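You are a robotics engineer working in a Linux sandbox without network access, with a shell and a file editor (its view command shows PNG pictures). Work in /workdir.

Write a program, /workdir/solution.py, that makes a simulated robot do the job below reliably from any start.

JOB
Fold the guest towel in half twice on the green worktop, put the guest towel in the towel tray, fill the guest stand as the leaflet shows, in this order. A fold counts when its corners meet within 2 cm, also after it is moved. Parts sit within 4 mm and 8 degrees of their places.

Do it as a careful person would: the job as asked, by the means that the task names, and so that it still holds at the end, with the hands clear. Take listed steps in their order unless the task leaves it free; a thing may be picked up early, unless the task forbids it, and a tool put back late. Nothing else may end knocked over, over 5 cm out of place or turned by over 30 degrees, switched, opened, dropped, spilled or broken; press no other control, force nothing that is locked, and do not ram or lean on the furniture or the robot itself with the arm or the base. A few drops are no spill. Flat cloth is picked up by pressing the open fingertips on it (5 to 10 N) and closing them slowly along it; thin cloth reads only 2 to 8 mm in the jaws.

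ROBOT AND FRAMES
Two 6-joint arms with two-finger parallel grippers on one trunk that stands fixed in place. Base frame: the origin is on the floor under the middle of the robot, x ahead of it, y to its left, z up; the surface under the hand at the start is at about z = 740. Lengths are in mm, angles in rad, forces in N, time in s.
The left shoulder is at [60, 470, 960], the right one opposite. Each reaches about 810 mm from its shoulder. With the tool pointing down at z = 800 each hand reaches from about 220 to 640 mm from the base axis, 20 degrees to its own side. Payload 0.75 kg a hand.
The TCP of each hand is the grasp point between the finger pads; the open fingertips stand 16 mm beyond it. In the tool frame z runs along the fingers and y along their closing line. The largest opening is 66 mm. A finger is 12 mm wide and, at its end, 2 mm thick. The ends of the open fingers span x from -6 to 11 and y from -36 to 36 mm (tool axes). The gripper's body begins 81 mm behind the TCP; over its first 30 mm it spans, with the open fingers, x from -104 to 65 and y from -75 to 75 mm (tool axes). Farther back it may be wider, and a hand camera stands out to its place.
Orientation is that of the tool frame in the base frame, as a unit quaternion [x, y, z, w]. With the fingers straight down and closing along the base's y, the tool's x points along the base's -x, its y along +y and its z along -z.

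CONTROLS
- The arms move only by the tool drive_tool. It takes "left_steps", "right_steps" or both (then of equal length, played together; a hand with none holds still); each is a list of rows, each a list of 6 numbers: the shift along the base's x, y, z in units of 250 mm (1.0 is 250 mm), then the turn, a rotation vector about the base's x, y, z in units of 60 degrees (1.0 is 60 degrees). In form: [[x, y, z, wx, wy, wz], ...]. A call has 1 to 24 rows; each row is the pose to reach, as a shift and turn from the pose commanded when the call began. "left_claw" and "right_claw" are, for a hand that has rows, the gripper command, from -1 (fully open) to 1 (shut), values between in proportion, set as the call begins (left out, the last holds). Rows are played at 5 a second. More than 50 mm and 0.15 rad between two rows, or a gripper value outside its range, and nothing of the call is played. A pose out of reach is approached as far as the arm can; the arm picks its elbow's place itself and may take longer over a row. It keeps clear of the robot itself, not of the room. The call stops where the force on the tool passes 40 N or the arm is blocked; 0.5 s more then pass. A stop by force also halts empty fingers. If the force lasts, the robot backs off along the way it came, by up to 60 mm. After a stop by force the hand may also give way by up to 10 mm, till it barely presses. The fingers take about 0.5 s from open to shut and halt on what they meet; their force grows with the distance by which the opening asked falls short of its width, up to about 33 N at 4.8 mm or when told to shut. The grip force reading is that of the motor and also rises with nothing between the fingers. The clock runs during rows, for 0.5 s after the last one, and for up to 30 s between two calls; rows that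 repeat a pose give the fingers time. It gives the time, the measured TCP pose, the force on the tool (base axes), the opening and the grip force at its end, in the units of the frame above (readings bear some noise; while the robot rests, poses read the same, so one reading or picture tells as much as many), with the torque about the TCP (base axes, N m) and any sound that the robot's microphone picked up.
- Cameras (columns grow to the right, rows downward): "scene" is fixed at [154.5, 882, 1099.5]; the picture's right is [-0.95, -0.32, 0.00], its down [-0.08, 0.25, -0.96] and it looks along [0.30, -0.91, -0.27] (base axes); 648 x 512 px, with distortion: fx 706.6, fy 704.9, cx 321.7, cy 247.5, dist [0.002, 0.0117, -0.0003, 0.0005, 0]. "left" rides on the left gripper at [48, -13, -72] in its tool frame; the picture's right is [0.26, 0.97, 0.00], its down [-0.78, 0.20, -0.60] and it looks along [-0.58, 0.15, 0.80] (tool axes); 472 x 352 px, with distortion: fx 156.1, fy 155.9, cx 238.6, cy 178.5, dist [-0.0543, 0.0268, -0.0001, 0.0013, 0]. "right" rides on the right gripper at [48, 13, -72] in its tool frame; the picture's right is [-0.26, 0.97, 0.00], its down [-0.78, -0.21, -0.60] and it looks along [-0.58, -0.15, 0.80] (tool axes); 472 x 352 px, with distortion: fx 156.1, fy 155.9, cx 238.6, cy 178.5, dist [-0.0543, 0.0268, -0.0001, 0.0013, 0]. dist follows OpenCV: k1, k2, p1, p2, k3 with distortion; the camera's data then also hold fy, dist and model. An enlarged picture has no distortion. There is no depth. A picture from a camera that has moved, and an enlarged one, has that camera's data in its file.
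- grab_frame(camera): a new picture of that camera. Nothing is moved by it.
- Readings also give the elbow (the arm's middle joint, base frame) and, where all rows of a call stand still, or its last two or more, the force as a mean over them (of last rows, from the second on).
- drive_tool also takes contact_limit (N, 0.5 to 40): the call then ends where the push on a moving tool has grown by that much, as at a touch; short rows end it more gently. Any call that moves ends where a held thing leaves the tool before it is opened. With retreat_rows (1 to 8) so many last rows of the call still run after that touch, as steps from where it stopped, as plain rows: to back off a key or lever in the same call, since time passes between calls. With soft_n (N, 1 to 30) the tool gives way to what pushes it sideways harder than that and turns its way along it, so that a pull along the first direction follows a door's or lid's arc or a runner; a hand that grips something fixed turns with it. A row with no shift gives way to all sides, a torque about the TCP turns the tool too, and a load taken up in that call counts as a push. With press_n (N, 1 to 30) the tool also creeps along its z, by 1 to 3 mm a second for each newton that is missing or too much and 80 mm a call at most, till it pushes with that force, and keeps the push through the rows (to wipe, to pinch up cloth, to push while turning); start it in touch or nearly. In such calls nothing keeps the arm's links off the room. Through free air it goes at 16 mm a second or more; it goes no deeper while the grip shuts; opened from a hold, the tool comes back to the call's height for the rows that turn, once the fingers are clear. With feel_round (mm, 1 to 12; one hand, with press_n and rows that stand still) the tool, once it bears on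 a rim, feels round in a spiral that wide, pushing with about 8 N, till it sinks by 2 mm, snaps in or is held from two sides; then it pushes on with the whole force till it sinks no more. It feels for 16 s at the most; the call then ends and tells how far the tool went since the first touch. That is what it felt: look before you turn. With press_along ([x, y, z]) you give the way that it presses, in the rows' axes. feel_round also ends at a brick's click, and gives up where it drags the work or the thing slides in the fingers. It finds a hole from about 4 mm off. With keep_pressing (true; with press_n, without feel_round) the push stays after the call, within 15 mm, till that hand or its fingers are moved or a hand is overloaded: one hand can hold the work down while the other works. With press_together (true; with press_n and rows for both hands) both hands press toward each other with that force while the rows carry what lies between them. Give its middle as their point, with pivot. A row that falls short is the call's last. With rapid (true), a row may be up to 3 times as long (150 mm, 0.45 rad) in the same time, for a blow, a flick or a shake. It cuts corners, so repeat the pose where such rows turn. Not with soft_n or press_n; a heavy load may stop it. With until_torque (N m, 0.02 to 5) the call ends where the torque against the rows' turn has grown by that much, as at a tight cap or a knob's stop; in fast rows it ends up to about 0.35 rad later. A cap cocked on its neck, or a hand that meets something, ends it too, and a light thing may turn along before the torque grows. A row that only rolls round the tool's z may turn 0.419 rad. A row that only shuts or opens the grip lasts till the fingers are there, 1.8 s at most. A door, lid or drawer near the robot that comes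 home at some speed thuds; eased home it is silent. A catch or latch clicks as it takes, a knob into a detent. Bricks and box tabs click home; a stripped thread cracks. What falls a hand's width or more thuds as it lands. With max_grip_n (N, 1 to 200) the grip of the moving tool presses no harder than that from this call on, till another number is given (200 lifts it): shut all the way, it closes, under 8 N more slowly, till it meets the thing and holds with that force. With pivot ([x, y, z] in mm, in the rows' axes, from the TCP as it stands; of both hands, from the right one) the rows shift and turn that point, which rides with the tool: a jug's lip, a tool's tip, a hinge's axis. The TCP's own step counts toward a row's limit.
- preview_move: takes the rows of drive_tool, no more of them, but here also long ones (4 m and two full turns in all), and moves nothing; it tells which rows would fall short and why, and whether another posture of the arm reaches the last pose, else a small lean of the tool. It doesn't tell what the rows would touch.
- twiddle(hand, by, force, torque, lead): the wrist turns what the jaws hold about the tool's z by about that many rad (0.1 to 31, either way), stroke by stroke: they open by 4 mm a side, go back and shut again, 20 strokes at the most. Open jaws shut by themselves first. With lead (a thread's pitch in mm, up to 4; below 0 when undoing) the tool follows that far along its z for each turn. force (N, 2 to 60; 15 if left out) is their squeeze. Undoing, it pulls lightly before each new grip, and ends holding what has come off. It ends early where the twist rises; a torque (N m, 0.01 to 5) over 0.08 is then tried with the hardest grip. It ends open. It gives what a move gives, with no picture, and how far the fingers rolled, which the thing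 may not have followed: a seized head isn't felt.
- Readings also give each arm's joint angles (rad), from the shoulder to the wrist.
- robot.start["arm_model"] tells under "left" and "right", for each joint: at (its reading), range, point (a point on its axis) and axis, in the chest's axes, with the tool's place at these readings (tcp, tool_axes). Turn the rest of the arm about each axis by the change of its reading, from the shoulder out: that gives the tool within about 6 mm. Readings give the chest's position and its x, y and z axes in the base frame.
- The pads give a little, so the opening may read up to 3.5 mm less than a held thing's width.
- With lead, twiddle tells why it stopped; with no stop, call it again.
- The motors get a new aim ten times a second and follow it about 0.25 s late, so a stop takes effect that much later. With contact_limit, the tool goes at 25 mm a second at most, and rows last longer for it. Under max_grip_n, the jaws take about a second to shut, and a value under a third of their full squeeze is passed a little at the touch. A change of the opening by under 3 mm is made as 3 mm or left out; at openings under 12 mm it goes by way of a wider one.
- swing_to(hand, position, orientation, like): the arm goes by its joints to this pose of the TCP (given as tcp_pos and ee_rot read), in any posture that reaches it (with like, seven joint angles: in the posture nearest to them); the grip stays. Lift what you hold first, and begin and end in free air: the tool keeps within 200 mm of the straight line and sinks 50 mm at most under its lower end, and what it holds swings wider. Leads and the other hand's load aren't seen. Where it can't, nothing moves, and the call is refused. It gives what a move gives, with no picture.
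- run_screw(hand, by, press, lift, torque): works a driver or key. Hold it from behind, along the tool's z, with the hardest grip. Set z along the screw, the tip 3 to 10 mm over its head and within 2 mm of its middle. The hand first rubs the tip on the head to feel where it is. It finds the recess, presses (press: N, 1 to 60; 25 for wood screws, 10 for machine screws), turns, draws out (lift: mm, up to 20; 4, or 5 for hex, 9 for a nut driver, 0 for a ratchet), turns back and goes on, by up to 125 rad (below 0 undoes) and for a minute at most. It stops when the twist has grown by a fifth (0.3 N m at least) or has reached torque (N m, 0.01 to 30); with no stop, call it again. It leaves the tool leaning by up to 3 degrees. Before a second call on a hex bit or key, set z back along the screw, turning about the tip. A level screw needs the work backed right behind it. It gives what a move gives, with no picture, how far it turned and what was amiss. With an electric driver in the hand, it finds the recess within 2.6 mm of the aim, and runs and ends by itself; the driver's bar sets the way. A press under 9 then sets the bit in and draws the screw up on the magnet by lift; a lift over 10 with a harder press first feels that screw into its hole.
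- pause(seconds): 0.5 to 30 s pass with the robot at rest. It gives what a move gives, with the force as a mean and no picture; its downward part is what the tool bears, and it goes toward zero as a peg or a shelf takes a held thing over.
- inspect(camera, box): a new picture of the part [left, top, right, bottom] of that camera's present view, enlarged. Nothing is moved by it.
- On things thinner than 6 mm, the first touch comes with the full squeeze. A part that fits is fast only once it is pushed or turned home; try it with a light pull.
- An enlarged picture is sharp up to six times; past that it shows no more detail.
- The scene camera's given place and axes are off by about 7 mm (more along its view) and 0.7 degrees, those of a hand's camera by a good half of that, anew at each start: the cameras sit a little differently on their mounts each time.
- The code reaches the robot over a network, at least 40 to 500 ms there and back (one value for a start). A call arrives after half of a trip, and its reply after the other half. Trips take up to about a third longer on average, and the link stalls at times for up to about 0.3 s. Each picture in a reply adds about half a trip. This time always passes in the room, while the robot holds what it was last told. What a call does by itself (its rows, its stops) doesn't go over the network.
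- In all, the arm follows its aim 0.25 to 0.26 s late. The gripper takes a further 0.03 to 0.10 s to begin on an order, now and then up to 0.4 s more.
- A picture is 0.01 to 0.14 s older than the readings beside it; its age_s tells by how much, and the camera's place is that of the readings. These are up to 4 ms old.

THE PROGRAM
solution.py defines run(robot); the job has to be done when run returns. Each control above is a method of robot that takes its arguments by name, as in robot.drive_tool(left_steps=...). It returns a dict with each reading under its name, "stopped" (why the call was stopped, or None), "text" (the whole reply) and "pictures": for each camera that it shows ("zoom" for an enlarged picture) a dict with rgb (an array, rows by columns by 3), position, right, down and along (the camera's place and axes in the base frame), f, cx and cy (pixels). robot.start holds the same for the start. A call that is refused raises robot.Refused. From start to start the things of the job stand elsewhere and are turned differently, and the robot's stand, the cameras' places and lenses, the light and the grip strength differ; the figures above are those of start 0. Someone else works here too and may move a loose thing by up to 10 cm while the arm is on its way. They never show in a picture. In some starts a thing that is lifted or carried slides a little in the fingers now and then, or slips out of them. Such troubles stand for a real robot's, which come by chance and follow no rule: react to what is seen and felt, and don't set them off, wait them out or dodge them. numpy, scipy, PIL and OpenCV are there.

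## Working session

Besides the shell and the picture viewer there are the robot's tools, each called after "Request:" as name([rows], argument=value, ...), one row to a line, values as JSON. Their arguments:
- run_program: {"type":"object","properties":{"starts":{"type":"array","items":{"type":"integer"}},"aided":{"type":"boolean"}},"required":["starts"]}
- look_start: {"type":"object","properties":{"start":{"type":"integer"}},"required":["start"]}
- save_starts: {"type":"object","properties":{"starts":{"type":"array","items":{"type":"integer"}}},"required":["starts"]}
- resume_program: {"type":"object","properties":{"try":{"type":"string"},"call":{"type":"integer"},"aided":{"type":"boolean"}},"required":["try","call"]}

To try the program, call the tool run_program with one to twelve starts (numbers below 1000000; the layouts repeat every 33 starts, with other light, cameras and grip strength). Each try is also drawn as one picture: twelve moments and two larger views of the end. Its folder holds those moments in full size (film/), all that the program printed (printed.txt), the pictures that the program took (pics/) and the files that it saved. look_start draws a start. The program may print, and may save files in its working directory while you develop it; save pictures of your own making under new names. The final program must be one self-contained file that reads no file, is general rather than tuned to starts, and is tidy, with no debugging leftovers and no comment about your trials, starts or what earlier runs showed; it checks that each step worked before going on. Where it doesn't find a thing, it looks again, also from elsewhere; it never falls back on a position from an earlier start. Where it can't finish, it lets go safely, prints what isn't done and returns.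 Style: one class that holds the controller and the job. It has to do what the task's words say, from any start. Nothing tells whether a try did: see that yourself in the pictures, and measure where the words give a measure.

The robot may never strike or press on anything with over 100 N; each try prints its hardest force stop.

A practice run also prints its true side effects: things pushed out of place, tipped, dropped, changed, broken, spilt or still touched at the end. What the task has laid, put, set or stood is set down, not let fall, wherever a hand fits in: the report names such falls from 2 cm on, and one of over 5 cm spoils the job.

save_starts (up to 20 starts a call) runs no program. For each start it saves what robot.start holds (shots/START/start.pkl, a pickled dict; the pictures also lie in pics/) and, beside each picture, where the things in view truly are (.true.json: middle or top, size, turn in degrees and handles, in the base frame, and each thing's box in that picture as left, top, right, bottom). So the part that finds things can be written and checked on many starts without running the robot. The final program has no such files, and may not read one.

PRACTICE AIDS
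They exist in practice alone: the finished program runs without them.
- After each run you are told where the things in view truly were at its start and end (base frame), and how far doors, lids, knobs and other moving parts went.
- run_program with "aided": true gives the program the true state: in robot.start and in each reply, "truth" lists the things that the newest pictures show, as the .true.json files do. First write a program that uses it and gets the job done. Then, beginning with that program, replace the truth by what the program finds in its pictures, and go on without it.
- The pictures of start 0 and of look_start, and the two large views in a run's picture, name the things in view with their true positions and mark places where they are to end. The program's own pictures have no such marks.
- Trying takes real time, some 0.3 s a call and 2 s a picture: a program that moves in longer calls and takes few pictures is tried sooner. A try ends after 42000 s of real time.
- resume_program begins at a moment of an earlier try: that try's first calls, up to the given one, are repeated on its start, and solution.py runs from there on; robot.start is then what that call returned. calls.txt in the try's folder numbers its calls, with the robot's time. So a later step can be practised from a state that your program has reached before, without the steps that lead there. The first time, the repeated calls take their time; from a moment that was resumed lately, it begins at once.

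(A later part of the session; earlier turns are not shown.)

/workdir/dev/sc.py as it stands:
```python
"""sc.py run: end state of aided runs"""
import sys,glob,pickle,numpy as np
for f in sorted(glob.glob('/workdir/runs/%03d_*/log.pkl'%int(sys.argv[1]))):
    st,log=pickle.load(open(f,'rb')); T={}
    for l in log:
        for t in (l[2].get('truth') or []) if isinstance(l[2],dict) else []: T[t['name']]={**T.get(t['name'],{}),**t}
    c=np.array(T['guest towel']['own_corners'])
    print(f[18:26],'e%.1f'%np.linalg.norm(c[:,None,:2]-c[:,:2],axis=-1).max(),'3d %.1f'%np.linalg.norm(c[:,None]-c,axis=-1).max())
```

Request:
run_program(starts=[204,211,212,213,214,215,218,221,222,223,228,250], aided=true)

```text
start 204: the program ran to its end; ended at 756 s after 470 calls; force stops 0; side effects: none; picture: runs/076_start204/film.png
truly, at the start (base frame, mm): guest towel middle [386.0, -187.0, 763.0], its own corners [[305.0, -191.0, 743.0], [393.0, -250.0, 743.0], [506.0, -259.0, 743.0], [315.0, -165.0, 785.0]], 24% lying open; green worktop top [534.0, -122.0, 740.0], turned -95.0 degrees; towel tray top [383.0, -409.0, 744.0], turned -82.0 degrees; cotton pot middle [502.0, 39.0, 761.0], turned -68.0 degrees; guest tumbler middle [389.0, 308.0, 776.0], turned -85.0 degrees; wrapped guest soap middle [476.0, -42.0, 754.0], turned 59.0 degrees; blue miniature middle [307.0, 241.0, 777.0], turned -141.0 degrees; yellow miniature middle [428.0, 447.0, 777.0], turned -37.0 degrees; red miniature middle [589.0, 52.0, 777.0], turned 141.0 degrees; purple miniature middle [383.0, 382.0, 777.0], turned -175.0 degrees; pot lid middle [350.0, 21.0, 747.0], turned -163.0 degrees; tumbler cover middle [297.0, 144.0, 747.0], turned 98.0 degrees; guest stand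 middle [506.0, 227.0, 751.0], turned -95.0 degrees; towel tray middle [383.0, -409.0, 752.0], turned -82.0 degrees; leaflet middle [750.0, 18.0, 873.0], turned -100.0 degrees
truly, at the end (base frame, mm): guest towel middle [381.0, -413.0, 756.0], its own corners [[300.0, -490.0, 764.0], [300.0, -491.0, 747.0], [302.0, -500.0, 752.0], [300.0, -497.0, 759.0]], 26% lying open; green worktop top [534.0, -122.0, 740.0], turned -95.0 degrees; towel tray top [383.0, -409.0, 744.0], turned -82.0 degrees; cotton pot middle [476.0, 157.0, 769.0], turned -4.0 degrees; guest tumbler middle [491.0, 296.0, 784.0], turned -81.0 degrees; wrapped guest soap middle [483.0, 224.0, 762.0], turned 84.0 degrees; blue miniature middle [557.0, 299.0, 785.0], turned -128.0 degrees; yellow miniature middle [551.0, 247.0, 785.0], turned 57.0 degrees; red miniature middle [546.0, 196.0, 785.0], turned -142.0 degrees; purple miniature middle [541.0, 144.0, 785.0], turned -68.0 degrees; pot lid middle [476.0, 156.0, 787.0], turned -177.0 degrees; tumbler cover middle [491.0, 296.0, 817.0], turned 130.0 degrees; towel tray middle [383.0, -409.0, 752.0], turned -82.0 degrees; guest stand middle [509.0, 226.0, 751.0], turned -96.0 degrees

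start 211: the program ran to its end; ended at 720 s after 479 calls; force stops 0; side effects: none; picture: runs/076_start211/film.png
truly, at the start (base frame, mm): guest towel middle [526.0, -65.0, 764.0], its own corners [[439.0, -71.0, 743.0], [530.0, -128.0, 743.0], [669.0, -106.0, 743.0], [451.0, -52.0, 793.0]], 22% lying open; green worktop top [635.0, -13.0, 740.0], turned -84.0 degrees; towel tray top [533.0, -426.0, 744.0], turned -75.0 degrees; cotton pot middle [420.0, 552.0, 761.0], turned 41.0 degrees; guest tumbler middle [337.0, 380.0, 776.0], turned 130.0 degrees; wrapped guest soap middle [498.0, 28.0, 754.0], turned -79.0 degrees; blue miniature middle [501.0, 521.0, 777.0], turned -132.0 degrees; yellow miniature middle [560.0, 64.0, 777.0], turned -8.0 degrees; red miniature middle [433.0, 347.0, 777.0], turned -16.0 degrees; purple miniature middle [347.0, 543.0, 777.0], turned 172.0 degrees; pot lid middle [400.0, 184.0, 747.0], turned 20.0 degrees; tumbler cover middle [352.0, 18.0, 747.0], turned 141.0 degrees; guest stand middle [540.0, 325.0, 751.0], turned -84.0 degrees
truly, at the end (base frame, mm): guest towel middle [541.0, -431.0, 756.0], its own corners [[456.0, -500.0, 766.0], [455.0, -505.0, 747.0], [457.0, -515.0, 752.0], [451.0, -508.0, 758.0]], 27% lying open; green worktop top [635.0, -13.0, 740.0], turned -84.0 degrees; towel tray top [533.0, -426.0, 744.0], turned -75.0 degrees; cotton pot middle [522.0, 250.0, 769.0], turned -19.0 degrees; guest tumbler middle [510.0, 391.0, 784.0], turned 161.0 degrees; wrapped guest soap middle [516.0, 319.0, 762.0], turned -84.0 degrees; blue miniature middle [574.0, 406.0, 785.0], turned -145.0 degrees; yellow miniature middle [579.0, 355.0, 785.0], turned 110.0 degrees; red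 miniature middle [584.0, 303.0, 785.0], turned -4.0 degrees; purple miniature middle [589.0, 250.0, 785.0], turned -109.0 degrees; pot lid middle [523.0, 250.0, 787.0], turned 35.0 degrees; tumbler cover middle [510.0, 390.0, 817.0], turned -138.0 degrees; towel tray middle [533.0, -426.0, 752.0], turned -75.0 degrees; guest stand middle [542.0, 325.0, 751.0], turned -85.0 degrees

start 212: the program ran to its end; ended at 775 s after 477 calls; force stops 0; side effects: none; picture: runs/076_start212/film.png
truly, at the start (base frame, mm): guest towel middle [505.0, -153.0, 764.0], its own corners [[419.0, -134.0, 743.0], [492.0, -215.0, 743.0], [624.0, -237.0, 743.0], [432.0, -121.0, 789.0]], 23% lying open; green worktop top [624.0, -47.0, 740.0], turned -94.0 degrees; towel tray top [473.0, -384.0, 744.0], turned -85.0 degrees; cotton pot middle [448.0, 397.0, 761.0], turned 57.0 degrees; guest tumbler middle [327.0, 248.0, 776.0], turned 176.0 degrees; wrapped guest soap middle [587.0, 59.0, 754.0], turned -108.0 degrees; blue miniature middle [494.0, 144.0, 777.0], turned -106.0 degrees; yellow miniature middle [327.0, 153.0, 777.0], turned -177.0 degrees; red miniature middle [327.0, 425.0, 777.0], turned 93.0 degrees; purple miniature middle [408.0, 302.0, 777.0], turned 169.0 degrees; pot lid middle [420.0, 128.0, 747.0], turned -172.0 degrees; tumbler cover middle [427.0, 223.0, 747.0], turned -85.0 degrees; guest stand middle [587.0, 301.0, 751.0], turned -94.0 degrees; towel tray middle [473.0, -384.0, 752.0], turned -85.0 degrees
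truly, at the end (base frame, mm): guest towel middle [468.0, -387.0, 756.0], its own corners [[379.0, -455.0, 767.0], [375.0, -447.0, 747.0], [376.0, -463.0, 752.0], [378.0, -460.0, 758.0]], 27% lying open; green worktop top [624.0, -47.0, 740.0], turned -94.0 degrees; towel tray top [473.0, -384.0, 744.0], turned -85.0 degrees; cotton pot middle [557.0, 230.0, 769.0], turned 42.0 degrees; guest tumbler middle [566.0, 370.0, 784.0], turned -150.0 degrees; wrapped guest soap middle [562.0, 299.0, 762.0], turned -94.0 degrees; blue miniature middle [633.0, 376.0, 785.0], turned -78.0 degrees; yellow miniature middle [629.0, 324.0, 785.0], turned -83.0 degrees; red miniature middle [626.0, 272.0, 785.0], turned 106.0 degrees; purple miniature middle [622.0, 221.0, 785.0], turned -97.0 degrees; pot lid middle [557.0, 230.0, 787.0], turned 125.0 degrees; tumbler cover middle [566.0, 370.0, 817.0], turned -61.0 degrees; towel tray middle [473.0, -384.0, 752.0], turned -85.0 degrees; guest stand middle [588.0, 301.0, 751.0], turned -94.0 degrees

start 213: the program ran to its end; ended at 973 s after 633 calls; force stops 0; side effects: none; picture: runs/076_start213/film.png
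truly, at the start (base frame, mm): guest towel middle [465.0, -126.0, 761.0], its own corners [[384.0, -141.0, 743.0], [479.0, -195.0, 744.0], [592.0, -187.0, 743.0], [387.0, -112.0, 786.0]], 26% lying open; green worktop top [552.0, -39.0, 740.0], turned -87.0 degrees; towel tray top [513.0, -457.0, 744.0], turned -116.0 degrees; cotton pot middle [281.0, 520.0, 761.0], turned -73.0 degrees; guest tumbler middle [374.0, 479.0, 776.0], turned -99.0 degrees; wrapped guest soap middle [444.0, 63.0, 754.0], turned 85.0 degrees; blue miniature middle [261.0, 110.0, 777.0], turned 145.0 degrees; yellow miniature middle [496.0, 485.0, 777.0], turned -25.0 degrees; red miniature middle [283.0, 169.0, 777.0], turned 124.0 degrees; purple miniature middle [272.0, 342.0, 777.0], turned -156.0 degrees; pot lid middle [271.0, 249.0, 747.0], turned 38.0 degrees; tumbler cover middle [338.0, 51.0, 747.0], turned -78.0 degrees; guest stand middle [473.0, 302.0, 751.0], turned -87.0 degrees; leaflet middle [713.0, 290.0, 873.0], turned -72.0 degrees
truly, at the end (base frame, mm): guest towel middle [518.0, -464.0, 756.0], its own corners [[407.0, -464.0, 766.0], [402.0, -464.0, 747.0], [402.0, -473.0, 753.0], [401.0, -471.0, 759.0]], 27% lying open; green worktop top [552.0, -39.0, 740.0], turned -87.0 degrees; towel tray top [513.0, -457.0, 744.0], turned -116.0 degrees; cotton pot middle [456.0, 227.0, 769.0], turned 152.0 degrees; guest tumbler middle [448.0, 368.0, 784.0], turned -115.0 degrees; wrapped guest soap middle [452.0, 294.0, 762.0], turned 93.0 degrees; blue miniature middle [514.0, 380.0, 785.0], turned -108.0 degrees; yellow miniature middle [516.0, 328.0, 785.0], turned 37.0 degrees; red miniature middle [519.0, 276.0, 785.0], turned -125.0 degrees; purple miniature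 middle [521.0, 225.0, 785.0], turned -106.0 degrees; pot lid middle [456.0, 227.0, 787.0], turned -143.0 degrees; tumbler cover middle [448.0, 368.0, 817.0], turned -93.0 degrees; guest stand middle [478.0, 301.0, 751.0], turned -87.0 degrees; towel tray middle [513.0, -457.0, 752.0], turned -116.0 degrees

start 214: the program ran to its end; ended at 750 s after 481 calls; force stops 0; side effects: none; picture: runs/076_start214/film.png
truly, at the start (base frame, mm): guest towel middle [438.0, -134.0, 763.0], its own corners [[367.0, -145.0, 743.0], [453.0, -197.0, 743.0], [588.0, -155.0, 743.0], [362.0, -130.0, 798.0]], 24% lying open; green worktop top [596.0, -40.0, 740.0], turned -85.0 degrees; towel tray top [528.0, -316.0, 744.0], turned -61.0 degrees; cotton pot middle [272.0, 243.0, 761.0], turned 170.0 degrees; guest tumbler middle [397.0, 102.0, 776.0], turned -1.0 degrees; wrapped guest soap middle [470.0, 88.0, 754.0], turned 9.0 degrees; blue miniature middle [424.0, 459.0, 777.0], turned -171.0 degrees; yellow miniature middle [419.0, 510.0, 777.0], turned -125.0 degrees; red miniature middle [356.0, 329.0, 777.0], turned 113.0 degrees; purple miniature middle [587.0, 69.0, 777.0], turned -65.0 degrees; pot lid middle [381.0, 173.0, 747.0], turned 91.0 degrees; tumbler cover middle [326.0, -32.0, 747.0], turned 53.0 degrees; guest stand middle [506.0, 299.0, 751.0], turned -85.0 degrees; towel tray middle [528.0, -316.0, 752.0], turned -61.0 degrees; leaflet middle [747.0, 164.0, 873.0], turned -91.0 degrees
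truly, at the end (base frame, mm): guest towel middle [523.0, -323.0, 756.0], its own corners [[468.0, -418.0, 765.0], [473.0, -429.0, 747.0], [476.0, -432.0, 754.0], [474.0, -428.0, 760.0]], 27% lying open; green worktop top [596.0, -40.0, 740.0], turned -85.0 degrees; towel tray top [528.0, -316.0, 744.0], turned -61.0 degrees; cotton pot middle [488.0, 224.0, 769.0], turned -161.0 degrees; guest tumbler middle [476.0, 364.0, 784.0], turned 32.0 degrees; wrapped guest soap middle [482.0, 292.0, 762.0], turned 95.0 degrees; blue miniature middle [541.0, 380.0, 785.0], turned 123.0 degrees; yellow miniature middle [546.0, 328.0, 785.0], turned -57.0 degrees; red miniature middle [550.0, 276.0, 785.0], turned -174.0 degrees; purple miniature middle [555.0, 224.0, 785.0], turned 83.0 degrees; pot lid middle [488.0, 224.0, 787.0], turned 12.0 degrees; tumbler cover middle [476.0, 365.0, 817.0], turned 124.0 degrees; guest stand middle [508.0, 298.0, 751.0], turned -85.0 degrees; towel tray middle [528.0, -316.0, 752.0], turned -61.0 degrees

start 215: the program ran to its end; ended at 756 s after 472 calls; force stops 0; side effects: none; picture: runs/076_start215/film.png
truly, at the start (base frame, mm): guest towel middle [473.0, -161.0, 763.0], its own corners [[386.0, -155.0, 743.0], [470.0, -223.0, 743.0], [599.0, -227.0, 743.0], [398.0, -152.0, 798.0]], 23% lying open; green worktop top [611.0, -89.0, 740.0], turned -91.0 degrees; towel tray top [478.0, -468.0, 744.0], turned -110.0 degrees; cotton pot middle [317.0, 242.0, 761.0], turned 180.0 degrees; guest tumbler middle [326.0, 418.0, 776.0], turned 129.0 degrees; wrapped guest soap middle [597.0, 68.0, 754.0], turned -24.0 degrees; blue miniature middle [412.0, -27.0, 777.0], turned 78.0 degrees; yellow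 miniature middle [423.0, 170.0, 777.0], turned 129.0 degrees; red miniature middle [419.0, 423.0, 777.0], turned -94.0 degrees; purple miniature middle [510.0, 101.0, 777.0], turned 24.0 degrees; pot lid middle [440.0, 336.0, 747.0], turned 100.0 degrees; tumbler cover middle [350.0, 52.0, 747.0], turned 175.0 degrees; towel tray middle [478.0, -468.0, 752.0], turned -110.0 degrees; guest stand middle [556.0, 257.0, 751.0], turned -91.0 degrees
truly, at the end (base frame, mm): guest towel middle [472.0, -470.0, 756.0], its own corners [[362.0, -499.0, 764.0], [364.0, -487.0, 747.0], [359.0, -501.0, 749.0], [358.0, -498.0, 757.0]], 27% lying open; green worktop top [611.0, -89.0, 740.0], turned -91.0 degrees; towel tray top [478.0, -468.0, 744.0], turned -110.0 degrees; cotton pot middle [530.0, 182.0, 769.0], turned -171.0 degrees; guest tumbler middle [532.0, 322.0, 784.0], turned 146.0 degrees; wrapped guest soap middle [532.0, 251.0, 762.0], turned -90.0 degrees; blue miniature middle [598.0, 332.0, 785.0], turned 95.0 degrees; yellow miniature middle [597.0, 281.0, 785.0], turned -131.0 degrees; red miniature middle [597.0, 228.0, 785.0], turned 15.0 degrees; purple miniature middle [596.0, 177.0, 785.0], turned -23.0 degrees; pot lid middle [530.0, 182.0, 787.0], turned 88.0 degrees; tumbler cover middle [532.0, 322.0, 817.0], turned -141.0 degrees; towel tray middle [478.0, -468.0, 752.0], turned -110.0 degrees; guest stand middle [558.0, 255.0, 751.0], turned -90.0 degrees

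start 218: the program ran to its end; ended at 975 s after 620 calls; force stops 0; side effects: none; picture: runs/076_start218/film.png
truly, at the start (base frame, mm): guest towel middle [469.0, -204.0, 764.0], its own corners [[388.0, -224.0, 743.0], [489.0, -262.0, 743.0], [616.0, -225.0, 743.0], [389.0, -213.0, 785.0]], 24% lying open; green worktop top [620.0, -96.0, 740.0], turned -88.0 degrees; cotton pot middle [438.0, 123.0, 761.0], turned 90.0 degrees; guest tumbler middle [415.0, 489.0, 776.0], turned 128.0 degrees; wrapped guest soap middle [497.0, -18.0, 754.0], turned 111.0 degrees; blue miniature middle [581.0, 95.0, 777.0], turned 58.0 degrees; yellow miniature middle [301.0, 198.0, 777.0], turned 155.0 degrees; red miniature middle [587.0, -28.0, 777.0], turned 24.0 degrees; purple miniature middle [507.0, 394.0, 777.0], turned -176.0 degrees; pot lid middle [313.0, -21.0, 747.0], turned -16.0 degrees; tumbler cover middle [395.0, 7.0, 747.0], turned -88.0 degrees; guest stand middle [546.0, 247.0, 751.0], turned -88.0 degrees
truly, at the end (base frame, mm): guest towel middle [463.0, -528.0, 756.0], its own corners [[415.0, -627.0, 764.0], [418.0, -631.0, 747.0], [422.0, -638.0, 752.0], [418.0, -639.0, 759.0]], 27% lying open; green worktop top [620.0, -96.0, 740.0], turned -88.0 degrees; towel tray top [458.0, -529.0, 744.0], turned -60.0 degrees; cotton pot middle [422.0, 220.0, 761.0], turned 18.0 degrees; guest tumbler middle [415.0, 489.0, 776.0], turned 128.0 degrees; wrapped guest soap middle [535.0, 283.0, 778.0], turned -83.0 degrees; blue miniature middle [583.0, 327.0, 785.0], turned 101.0 degrees; yellow miniature middle [584.0, 276.0, 785.0], turned -97.0 degrees; red miniature middle [586.0, 223.0, 785.0], turned 173.0 degrees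; purple miniature middle [589.0, 171.0, 785.0], turned -171.0 degrees; pot lid middle [315.0, 408.0, 747.0], turned 35.0 degrees; tumbler cover middle [359.0, 330.0, 747.0], turned -121.0 degrees; towel tray middle [458.0, -529.0, 752.0], turned -60.0 degrees; guest stand middle [546.0, 248.0, 751.0], turned -88.0 degrees

start 221: the program ran to its end; ended at 732 s after 470 calls; force stops 0; side effects: none; picture: runs/076_start221/film.png
truly, at the start (base frame, mm): guest towel middle [444.0, -161.0, 764.0], its own corners [[362.0, -134.0, 743.0], [428.0, -222.0, 743.0], [550.0, -260.0, 743.0], [375.0, -118.0, 787.0]], 23% lying open; green worktop top [583.0, -62.0, 740.0], turned -90.0 degrees; towel tray top [451.0, -480.0, 744.0], turned -59.0 degrees; cotton pot middle [447.0, 467.0, 761.0], turned -105.0 degrees; guest tumbler middle [285.0, 275.0, 776.0], turned 76.0 degrees; wrapped guest soap middle [439.0, 62.0, 754.0], turned -52.0 degrees; blue miniature middle [481.0, 125.0, 777.0], turned -104.0 degrees; yellow miniature middle [617.0, 145.0, 777.0], turned -107.0 degrees; red miniature middle [584.0, 84.0, 777.0], turned 73.0 degrees; purple miniature middle [347.0, 320.0, 777.0], turned 98.0 degrees; pot lid middle [358.0, 171.0, 747.0], turned -113.0 degrees; tumbler cover middle [343.0, 3.0, 747.0], turned 16.0 degrees; guest stand middle [525.0, 284.0, 751.0], turned -90.0 degrees
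truly, at the end (base frame, mm): guest towel middle [450.0, -487.0, 756.0], its own corners [[395.0, -583.0, 765.0], [394.0, -587.0, 747.0], [398.0, -593.0, 752.0], [400.0, -596.0, 758.0]], 27% lying open; green worktop top [583.0, -62.0, 740.0], turned -90.0 degrees; towel tray top [451.0, -480.0, 744.0], turned -59.0 degrees; cotton pot middle [499.0, 212.0, 769.0], turned -160.0 degrees; guest tumbler middle [501.0, 351.0, 784.0], turned 112.0 degrees; wrapped guest soap middle [500.0, 279.0, 762.0], turned -91.0 degrees; blue miniature middle [567.0, 362.0, 785.0], turned -31.0 degrees; yellow miniature middle [567.0, 310.0, 785.0], turned -26.0 degrees; red miniature middle [566.0, 257.0, 785.0], turned 167.0 degrees; purple miniature middle [565.0, 206.0, 785.0], turned -90.0 degrees; pot lid middle [500.0, 211.0, 787.0], turned -98.0 degrees; tumbler cover middle [500.0, 351.0, 817.0], turned 60.0 degrees; towel tray middle [451.0, -480.0, 752.0], turned -59.0 degrees; guest stand middle [527.0, 284.0, 751.0], turned -91.0 degrees

start 222: the program ran to its end; ended at 765 s after 500 calls; force stops 0; side effects: none; picture: runs/076_start222/film.png
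truly, at the start (base frame, mm): guest towel middle [485.0, -196.0, 763.0], its own corners [[396.0, -185.0, 743.0], [477.0, -260.0, 743.0], [606.0, -278.0, 743.0], [408.0, -168.0, 787.0]], 24% lying open; green worktop top [614.0, -71.0, 740.0], turned -89.0 degrees; towel tray top [487.0, -430.0, 744.0], turned -108.0 degrees; cotton pot middle [429.0, 185.0, 761.0], turned -58.0 degrees; guest tumbler middle [313.0, 355.0, 776.0], turned 119.0 degrees; wrapped guest soap middle [433.0, 299.0, 754.0], turned -14.0 degrees; blue miniature middle [538.0, 77.0, 777.0], turned -161.0 degrees; yellow miniature middle [528.0, 11.0, 777.0], turned -47.0 degrees; red miniature middle [625.0, 33.0, 777.0], turned -96.0 degrees; purple miniature middle [375.0, -71.0, 777.0], turned 162.0 degrees; pot lid middle [397.0, 422.0, 747.0], turned 167.0 degrees; tumbler cover middle [416.0, 25.0, 747.0], turned -124.0 degrees; guest stand middle [549.0, 273.0, 751.0], turned -89.0 degrees
truly, at the end (base frame, mm): guest towel middle [488.0, -433.0, 756.0], its own corners [[385.0, -473.0, 767.0], [380.0, -460.0, 747.0], [379.0, -474.0, 752.0], [378.0, -471.0, 758.0]], 26% lying open; green worktop top [614.0, -71.0, 740.0], turned -89.0 degrees; towel tray top [487.0, -430.0, 744.0], turned -108.0 degrees; cotton pot middle [524.0, 200.0, 769.0], turned -62.0 degrees; guest tumbler middle [524.0, 339.0, 784.0], turned 106.0 degrees; wrapped guest soap middle [525.0, 267.0, 762.0], turned 90.0 degrees; blue miniature middle [590.0, 350.0, 785.0], turned -111.0 degrees; yellow miniature middle [590.0, 299.0, 785.0], turned 106.0 degrees; red miniature middle [591.0, 247.0, 785.0], turned -26.0 degrees; purple miniature middle [591.0, 195.0, 785.0], turned -120.0 degrees; pot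 lid middle [525.0, 200.0, 787.0], turned 103.0 degrees; tumbler cover middle [524.0, 339.0, 817.0], turned -95.0 degrees; towel tray middle [487.0, -430.0, 752.0], turned -108.0 degrees; guest stand middle [551.0, 272.0, 751.0], turned -90.0 degrees

start 223: the program ran to its end; ended at 849 s after 473 calls; force stops 0; side effects: none; picture: runs/076_start223/film.png
truly, at the start (base frame, mm): guest towel middle [480.0, -81.0, 764.0], its own corners [[397.0, -101.0, 743.0], [499.0, -141.0, 743.0], [623.0, -107.0, 743.0], [404.0, -84.0, 795.0]], 23% lying open; green worktop top [581.0, -11.0, 740.0], turned -87.0 degrees; towel tray top [421.0, -457.0, 744.0], turned -91.0 degrees; cotton pot middle [244.0, 321.0, 761.0], turned 43.0 degrees; guest tumbler middle [296.0, 563.0, 776.0], turned -121.0 degrees; wrapped guest soap middle [509.0, 53.0, 754.0], turned 124.0 degrees; blue miniature middle [507.0, 186.0, 777.0], turned 52.0 degrees; yellow miniature middle [319.0, 205.0, 777.0], turned -42.0 degrees; red miniature middle [320.0, 348.0, 777.0], turned -178.0 degrees; purple miniature middle [373.0, 207.0, 777.0], turned 111.0 degrees; pot lid middle [456.0, 506.0, 747.0], turned 162.0 degrees; tumbler cover middle [371.0, 98.0, 747.0], turned 11.0 degrees; guest stand middle [502.0, 330.0, 751.0], turned -87.0 degrees; leaflet middle [749.0, 191.0, 873.0], turned -101.0 degrees
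truly, at the end (base frame, mm): guest towel middle [410.0, -458.0, 755.0], its own corners [[317.0, -512.0, 766.0], [313.0, -524.0, 747.0], [313.0, -529.0, 753.0], [315.0, -527.0, 760.0]], 26% lying open; green worktop top [581.0, -11.0, 740.0], turned -87.0 degrees; towel tray top [421.0, -457.0, 744.0], turned -91.0 degrees; cotton pot middle [481.0, 257.0, 769.0], turned 100.0 degrees; guest tumbler middle [475.0, 396.0, 784.0], turned 174.0 degrees; wrapped guest soap middle [478.0, 324.0, 762.0], turned 93.0 degrees; blue miniature middle [540.0, 410.0, 785.0], turned 84.0 degrees; yellow miniature middle [543.0, 358.0, 785.0], turned 47.0 degrees; red miniature middle [544.0, 307.0, 785.0], turned -127.0 degrees; purple miniature middle [547.0, 254.0, 785.0], turned -140.0 degrees; pot lid middle [481.0, 257.0, 787.0], turned 148.0 degrees; tumbler cover middle [475.0, 396.0, 817.0], turned -31.0 degrees; towel tray middle [421.0, -457.0, 752.0], turned -91.0 degrees; guest stand middle [504.0, 330.0, 751.0], turned -87.0 degrees

start 228: the program ran to its end; ended at 792 s after 451 calls; force stops 0; side effects: none; picture: runs/076_start228/film.png
truly, at the start (base frame, mm): guest towel middle [491.0, -161.0, 765.0], its own corners [[405.0, -172.0, 743.0], [499.0, -225.0, 743.0], [629.0, -200.0, 743.0], [415.0, -169.0, 800.0]], 23% lying open; green worktop top [591.0, -87.0, 740.0], turned -83.0 degrees; towel tray top [558.0, -392.0, 744.0], turned -101.0 degrees; cotton pot middle [327.0, 422.0, 761.0], turned 61.0 degrees; guest tumbler middle [273.0, 120.0, 776.0], turned 103.0 degrees; wrapped guest soap middle [469.0, 446.0, 754.0], turned 82.0 degrees; blue miniature middle [264.0, 344.0, 777.0], turned 14.0 degrees; yellow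 miniature middle [312.0, 55.0, 777.0], turned 124.0 degrees; red miniature middle [548.0, -23.0, 777.0], turned 139.0 degrees; purple miniature middle [324.0, 188.0, 777.0], turned -102.0 degrees; pot lid middle [441.0, 59.0, 747.0], turned -53.0 degrees; tumbler cover middle [324.0, 266.0, 747.0], turned 107.0 degrees; guest stand middle [490.0, 249.0, 751.0], turned -83.0 degrees; leaflet middle [699.0, 232.0, 873.0], turned -78.0 degrees
truly, at the end (base frame, mm): guest towel middle [558.0, -394.0, 756.0], its own corners [[457.0, -429.0, 767.0], [447.0, -432.0, 747.0], [447.0, -441.0, 752.0], [452.0, -442.0, 758.0]], 27% lying open; green worktop top [591.0, -87.0, 740.0], turned -83.0 degrees; towel tray top [558.0, -392.0, 744.0], turned -101.0 degrees; cotton pot middle [475.0, 173.0, 769.0], turned -21.0 degrees; guest tumbler middle [459.0, 314.0, 784.0], turned 143.0 degrees; wrapped guest soap middle [468.0, 241.0, 762.0], turned 96.0 degrees; blue miniature middle [524.0, 331.0, 785.0], turned 29.0 degrees; yellow miniature middle [530.0, 279.0, 785.0], turned -117.0 degrees; red miniature middle [535.0, 227.0, 785.0], turned -72.0 degrees; purple miniature middle [541.0, 175.0, 785.0], turned 4.0 degrees; pot lid middle [475.0, 173.0, 787.0], turned -17.0 degrees; tumbler cover middle [460.0, 314.0, 817.0], turned 89.0 degrees; towel tray middle [558.0, -392.0, 752.0], turned -101.0 degrees; guest stand middle [493.0, 249.0, 751.0], turned -84.0 degrees

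start 250: the program ran to its end; ended at 720 s after 517 calls; force stops 0; side effects: none; picture: runs/076_start250/film.png
truly, at the start (base frame, mm): guest towel middle [454.0, -264.0, 764.0], its own corners [[375.0, -274.0, 743.0], [462.0, -324.0, 743.0], [597.0, -309.0, 743.0], [380.0, -255.0, 794.0]], 22% lying open; green worktop top [582.0, -180.0, 740.0], turned -91.0 degrees; towel tray top [430.0, -609.0, 744.0], turned -65.0 degrees; cotton pot middle [328.0, 240.0, 761.0], turned -128.0 degrees; guest tumbler middle [281.0, -13.0, 776.0], turned 155.0 degrees; wrapped guest soap middle [405.0, -41.0, 754.0], turned -149.0 degrees; blue miniature middle [544.0, 343.0, 777.0], turned -140.0 degrees; yellow miniature middle [432.0, 352.0, 777.0], turned 82.0 degrees; red miniature middle [466.0, 29.0, 777.0], turned -9.0 degrees; purple miniature middle [399.0, 225.0, 777.0], turned -31.0 degrees; pot lid middle [363.0, 148.0, 747.0], turned 172.0 degrees; tumbler cover middle [509.0, -51.0, 747.0], turned -125.0 degrees; guest stand middle [527.0, 166.0, 751.0], turned -91.0 degrees; leaflet middle [724.0, 5.0, 873.0], turned -85.0 degrees
truly, at the end (base frame, mm): guest towel middle [434.0, -610.0, 756.0], its own corners [[370.0, -707.0, 763.0], [367.0, -693.0, 747.0], [381.0, -707.0, 747.0], [366.0, -707.0, 755.0]], 26% lying open; green worktop top [582.0, -180.0, 740.0], turned -91.0 degrees; towel tray top [430.0, -609.0, 744.0], turned -65.0 degrees; cotton pot middle [500.0, 94.0, 769.0], turned -120.0 degrees; guest tumbler middle [504.0, 234.0, 784.0], turned -167.0 degrees; wrapped guest soap middle [501.0, 163.0, 762.0], turned -91.0 degrees; blue miniature middle [570.0, 243.0, 785.0], turned -127.0 degrees; yellow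 miniature middle [569.0, 192.0, 785.0], turned -163.0 degrees; red miniature middle [567.0, 138.0, 785.0], turned -17.0 degrees; purple miniature middle [565.0, 87.0, 785.0], turned 104.0 degrees; pot lid middle [499.0, 95.0, 787.0], turned -173.0 degrees; tumbler cover middle [505.0, 233.0, 817.0], turned 132.0 degrees; towel tray middle [430.0, -609.0, 752.0], turned -65.0 degrees; guest stand middle [528.0, 166.0, 751.0], turned -91.0 degrees
```

```bash
cd /workdir/dev; python3 sc.py 76; grep -H "SHORT\|TROUBLE\|Trying\|LEFT\|Not done" ../runs/076*/out.txt | cut -c12-190; tail -60 ../runs/076_start218/out.txt | cut -c1-220
```

```text
start204 e10.2 3d 17.0
start211 e15.0 3d 20.5
start212 e16.0 3d 21.9
start213 e10.3 3d 19.6
start214 e16.1 3d 21.7
start215 e14.9 3d 20.9
start218 e13.0 3d 17.7
start221 e13.9 3d 18.5
start222 e14.0 3d 24.4
start223 e17.5 3d 22.8
start228 e15.6 3d 22.6
start250 e19.8 3d 21.5
_start204/out.txt:Trying again: the pot lid has turned in the fingers
_start212/out.txt:  SHORT 149 ["l(row 1: the arm can't take that pose from this posture; short by 0.0 mm and 0.07"]
_start213/out.txt:Trying again: the stand wasn't where it had been
_start213/out.txt:Trying again: the tumbler cover has turned in the fingers
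_start213/out.txt:Trying again: the pot lid wasn't where it had been
_start213/out.txt:Trying again: the stand wasn't where it had been
_start213/out.txt:Trying again: the pot lid has turned in the fingers
_start213/out.txt:Trying again: the pot lid has turned in the fingers
_start213/out.txt:Trying again: the pot lid has turned in the fingers
_start213/out.txt:Trying again: the pot lid has turned in the fingers
_start213/out.txt:Trying again: the pot lid doesn't go into its place
_start213/out.txt:Trying again: the pot lid has turned in the fingers
_start218/out.txt:Trying again: the tumbler cover has been moved
_start218/out.txt:Trying again: stopped in row 6 (left hand): the held thing left the tool; the commanded pose is now the measured one
_start218/out.txt:Trying again: stopped in row 10 (left hand): the held thing left the tool; the commanded pose is now the measured one
_start218/out.txt:TROUBLE 459 Mishap: the soap isn't to be seen
_start218/out.txt:TROUBLE 499 Mishap: the soap isn't to be seen
_start218/out.txt:TROUBLE 539 Mishap: the soap isn't to be seen
_start218/out.txt:TROUBLE 579 Mishap: the soap isn't to be seen
_start218/out.txt:TROUBLE 619 Mishap: the soap isn't to be seen
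_start218/out.txt:Not done: filling the stand
_start221/out.txt:  SHORT 160 ["l(row 1: the arm can't take that pose from this posture; short by 0.0 mm and 0.05"]
_start223/out.txt:Trying again: the tumbler cover has turned in the fingers
_start223/out.txt:Trying again: the stand wasn't where it had been
184 t289 took 409 l2.5{0:[14,-0,11]} r2.2{2:[14,-1,2]}
186 t294 diagonal right C[[-83,206,300],[-121,62,104],[-213,-192,312],[-158,-73,131]]
191 t306 crown [[207,2.3],[320,3.7]] C[[130,188,71],[-41,96,5],[38,-264,3],[-50,-72,4]]
195 t314 pressed [[-1.5,-1.1,-0.3]]
197 t317 pinched  l2.5{0:[16,-0,10]} r4.3{1:[17,2,9]}
200 t328 edge  C[[-171,129,422],[-178,-107,430],[-145,-121,56],[-155,153,58]]
208 t345 dump [[[321,11],2.2],[[546,130],2.8],[[441,-236],3.9],[[440,-236],2.4],[[320,15],3.2],[[671,-114],4.0]] C[[174,129,23],[127,-135,20],[-97,-109,3],[-56,163,4]]
212 t350 hover [[-55,167],[-98,-109]] C[[174,129,23],[127,-135,20],[-97,-109,3],[-56,163,4]]
218 t359 pressed [[-0.5,0.7,-0.7],[2.3,-0.2,-0.9]]
220 t362 pinched  l4.0{3:[15,-3,10]} r4.0{2:[18,2,9]}
222 t370 hang  C[[-182,115,26],[-152,-157,41],[-170,-146,410],[-174,127,393]]
227 t379 back [[-88,150],[-81,-130]] C[[-89,148,3],[-81,-128,3],[-27,-147,67],[-23,126,69]]
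230 t382 back [[-90,151],[-80,-132]] C[[-89,148,3],[-81,-128,3],[-44,-137,37],[-52,138,37]]
231 t384 end  C[[-89,148,3],[-81,-128,3],[-58,-136,18],[-67,136,18]]
234 t387 hover [[-82,-137]] C[[-89,148,3],[-82,-129,3],[-80,-138,8],[-96,138,7]]
234 t387 jut [-1.2,-5.3,0] C[[-89,148,3],[-82,-129,3],[-80,-138,8],[-96,138,7]]
237 t390 sheet {mid=[466,-78,740] way=0.66 jut=[2.0,-5.1,0] siz=[204,297] fil=0.93} C[[-89,148,3],[-82,-129,3],[-80,-138,8],[-96,138,7]]
241 t397 hover [[97,154],[-96,148]] C[[-89,148,3],[-82,-129,3],[-80,-138,8],[-96,138,7]]
246 t406 pressed [[-0.1,0.7,1.3],[0.3,-0.9,-2.3]]
251 t414 pinched  l9.3{} r5.0{0:[15,0,11],3:[17,-3,-3]}
252 t417 hang 140 C[[-88,183,149],[-75,11,3],[-73,2,8],[-98,181,160]]
255 t421 back [[-75,0]] C[[-87,80,66],[-75,14,3],[-73,5,8],[-97,75,74]]
257 t423 back [[-74,3]] C[[-71,40,45],[-75,15,3],[-73,5,8],[-79,33,52]]
258 t425 end  C[[-69,27,26],[-74,15,3],[-73,5,11],[-78,20,33]]
261 t428 hover [[-71,3]] C[[-65,16,21],[-72,15,3],[-72,5,8],[-75,6,14]]
261 t428 jut [3.5,0.09,0] C[[-65,16,21],[-72,15,3],[-72,5,8],[-75,6,14]]
264 t432 sheet {mid=[450,-19,740] way=0.49 siz=[209,140] fil=0.94} C[[-65,16,21],[-72,15,3],[-72,5,8],[-75,6,14]]
267 t439 close  C[[-65,16,21],[-72,15,3],[-72,5,8],[-75,6,14]]
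271 t447 pressed [[0.4,-1.9,-1.5]]
276 t456 pinched  r8.7{0:[35,-8,-14],1:[30,18,5],2:[47,3,-6],3:[45,-5,-17]}
277 t460 lift  C[[47,4,244],[27,13,225],[38,-7,232],[43,-7,244]]
280 t465 over [-0.03,0.04,0] C[[-116,-408,255],[-140,-400,239],[-125,-419,247],[-119,-418,257]]
287 t482 stowed {mid=[469,-526,740] way=0.56 siz=[198,144] fil=0.96} 23 C[[-336,-418,24],[-335,-423,7],[-336,-431,12],[-340,-430,19]]
PLAN 482.0 blue miniature left 12.9 0.33 stand False
   sunk -0.1
   put True [ 0.5 -0.2  0. ]
PLAN 516.2 yellow miniature left 11.4 0.33 stand False
   sunk 0.8
   put True [0.2 1.3 0. ]
PLAN 551.6 red miniature right 14.2 0.33 None False
   sunk -0.9
PLAN 584.3 red miniature left 10.8 0.44 stand False
   sunk 12.3
   sunk 0.5
   put True [0.2 1.1 0. ]
PLAN 632.6 purple miniature left 9.0 0.66 stand False
   sunk 11.9
   sunk 11.4
   sunk -0.5
   put True [-1.1 -1.3  0. ]
PLAN 684.8 soap left 13.7 0.33 stand False
  STOP 440 row 10 (left hand): the held thing left the tool; the commanded 
Trying again: stopped in row 10 (left hand): the held thing left the tool; the commanded pose is now the measured one
TROUBLE 459 Mishap: the soap isn't to be seen
TROUBLE 499 Mishap: the soap isn't to be seen
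TROUBLE 539 Mishap: the soap isn't to be seen
TROUBLE 579 Mishap: the soap isn't to be seen
TROUBLE 619 Mishap: the soap isn't to be seen
Not done: filling the stand
[620 t975 r3124] end
```

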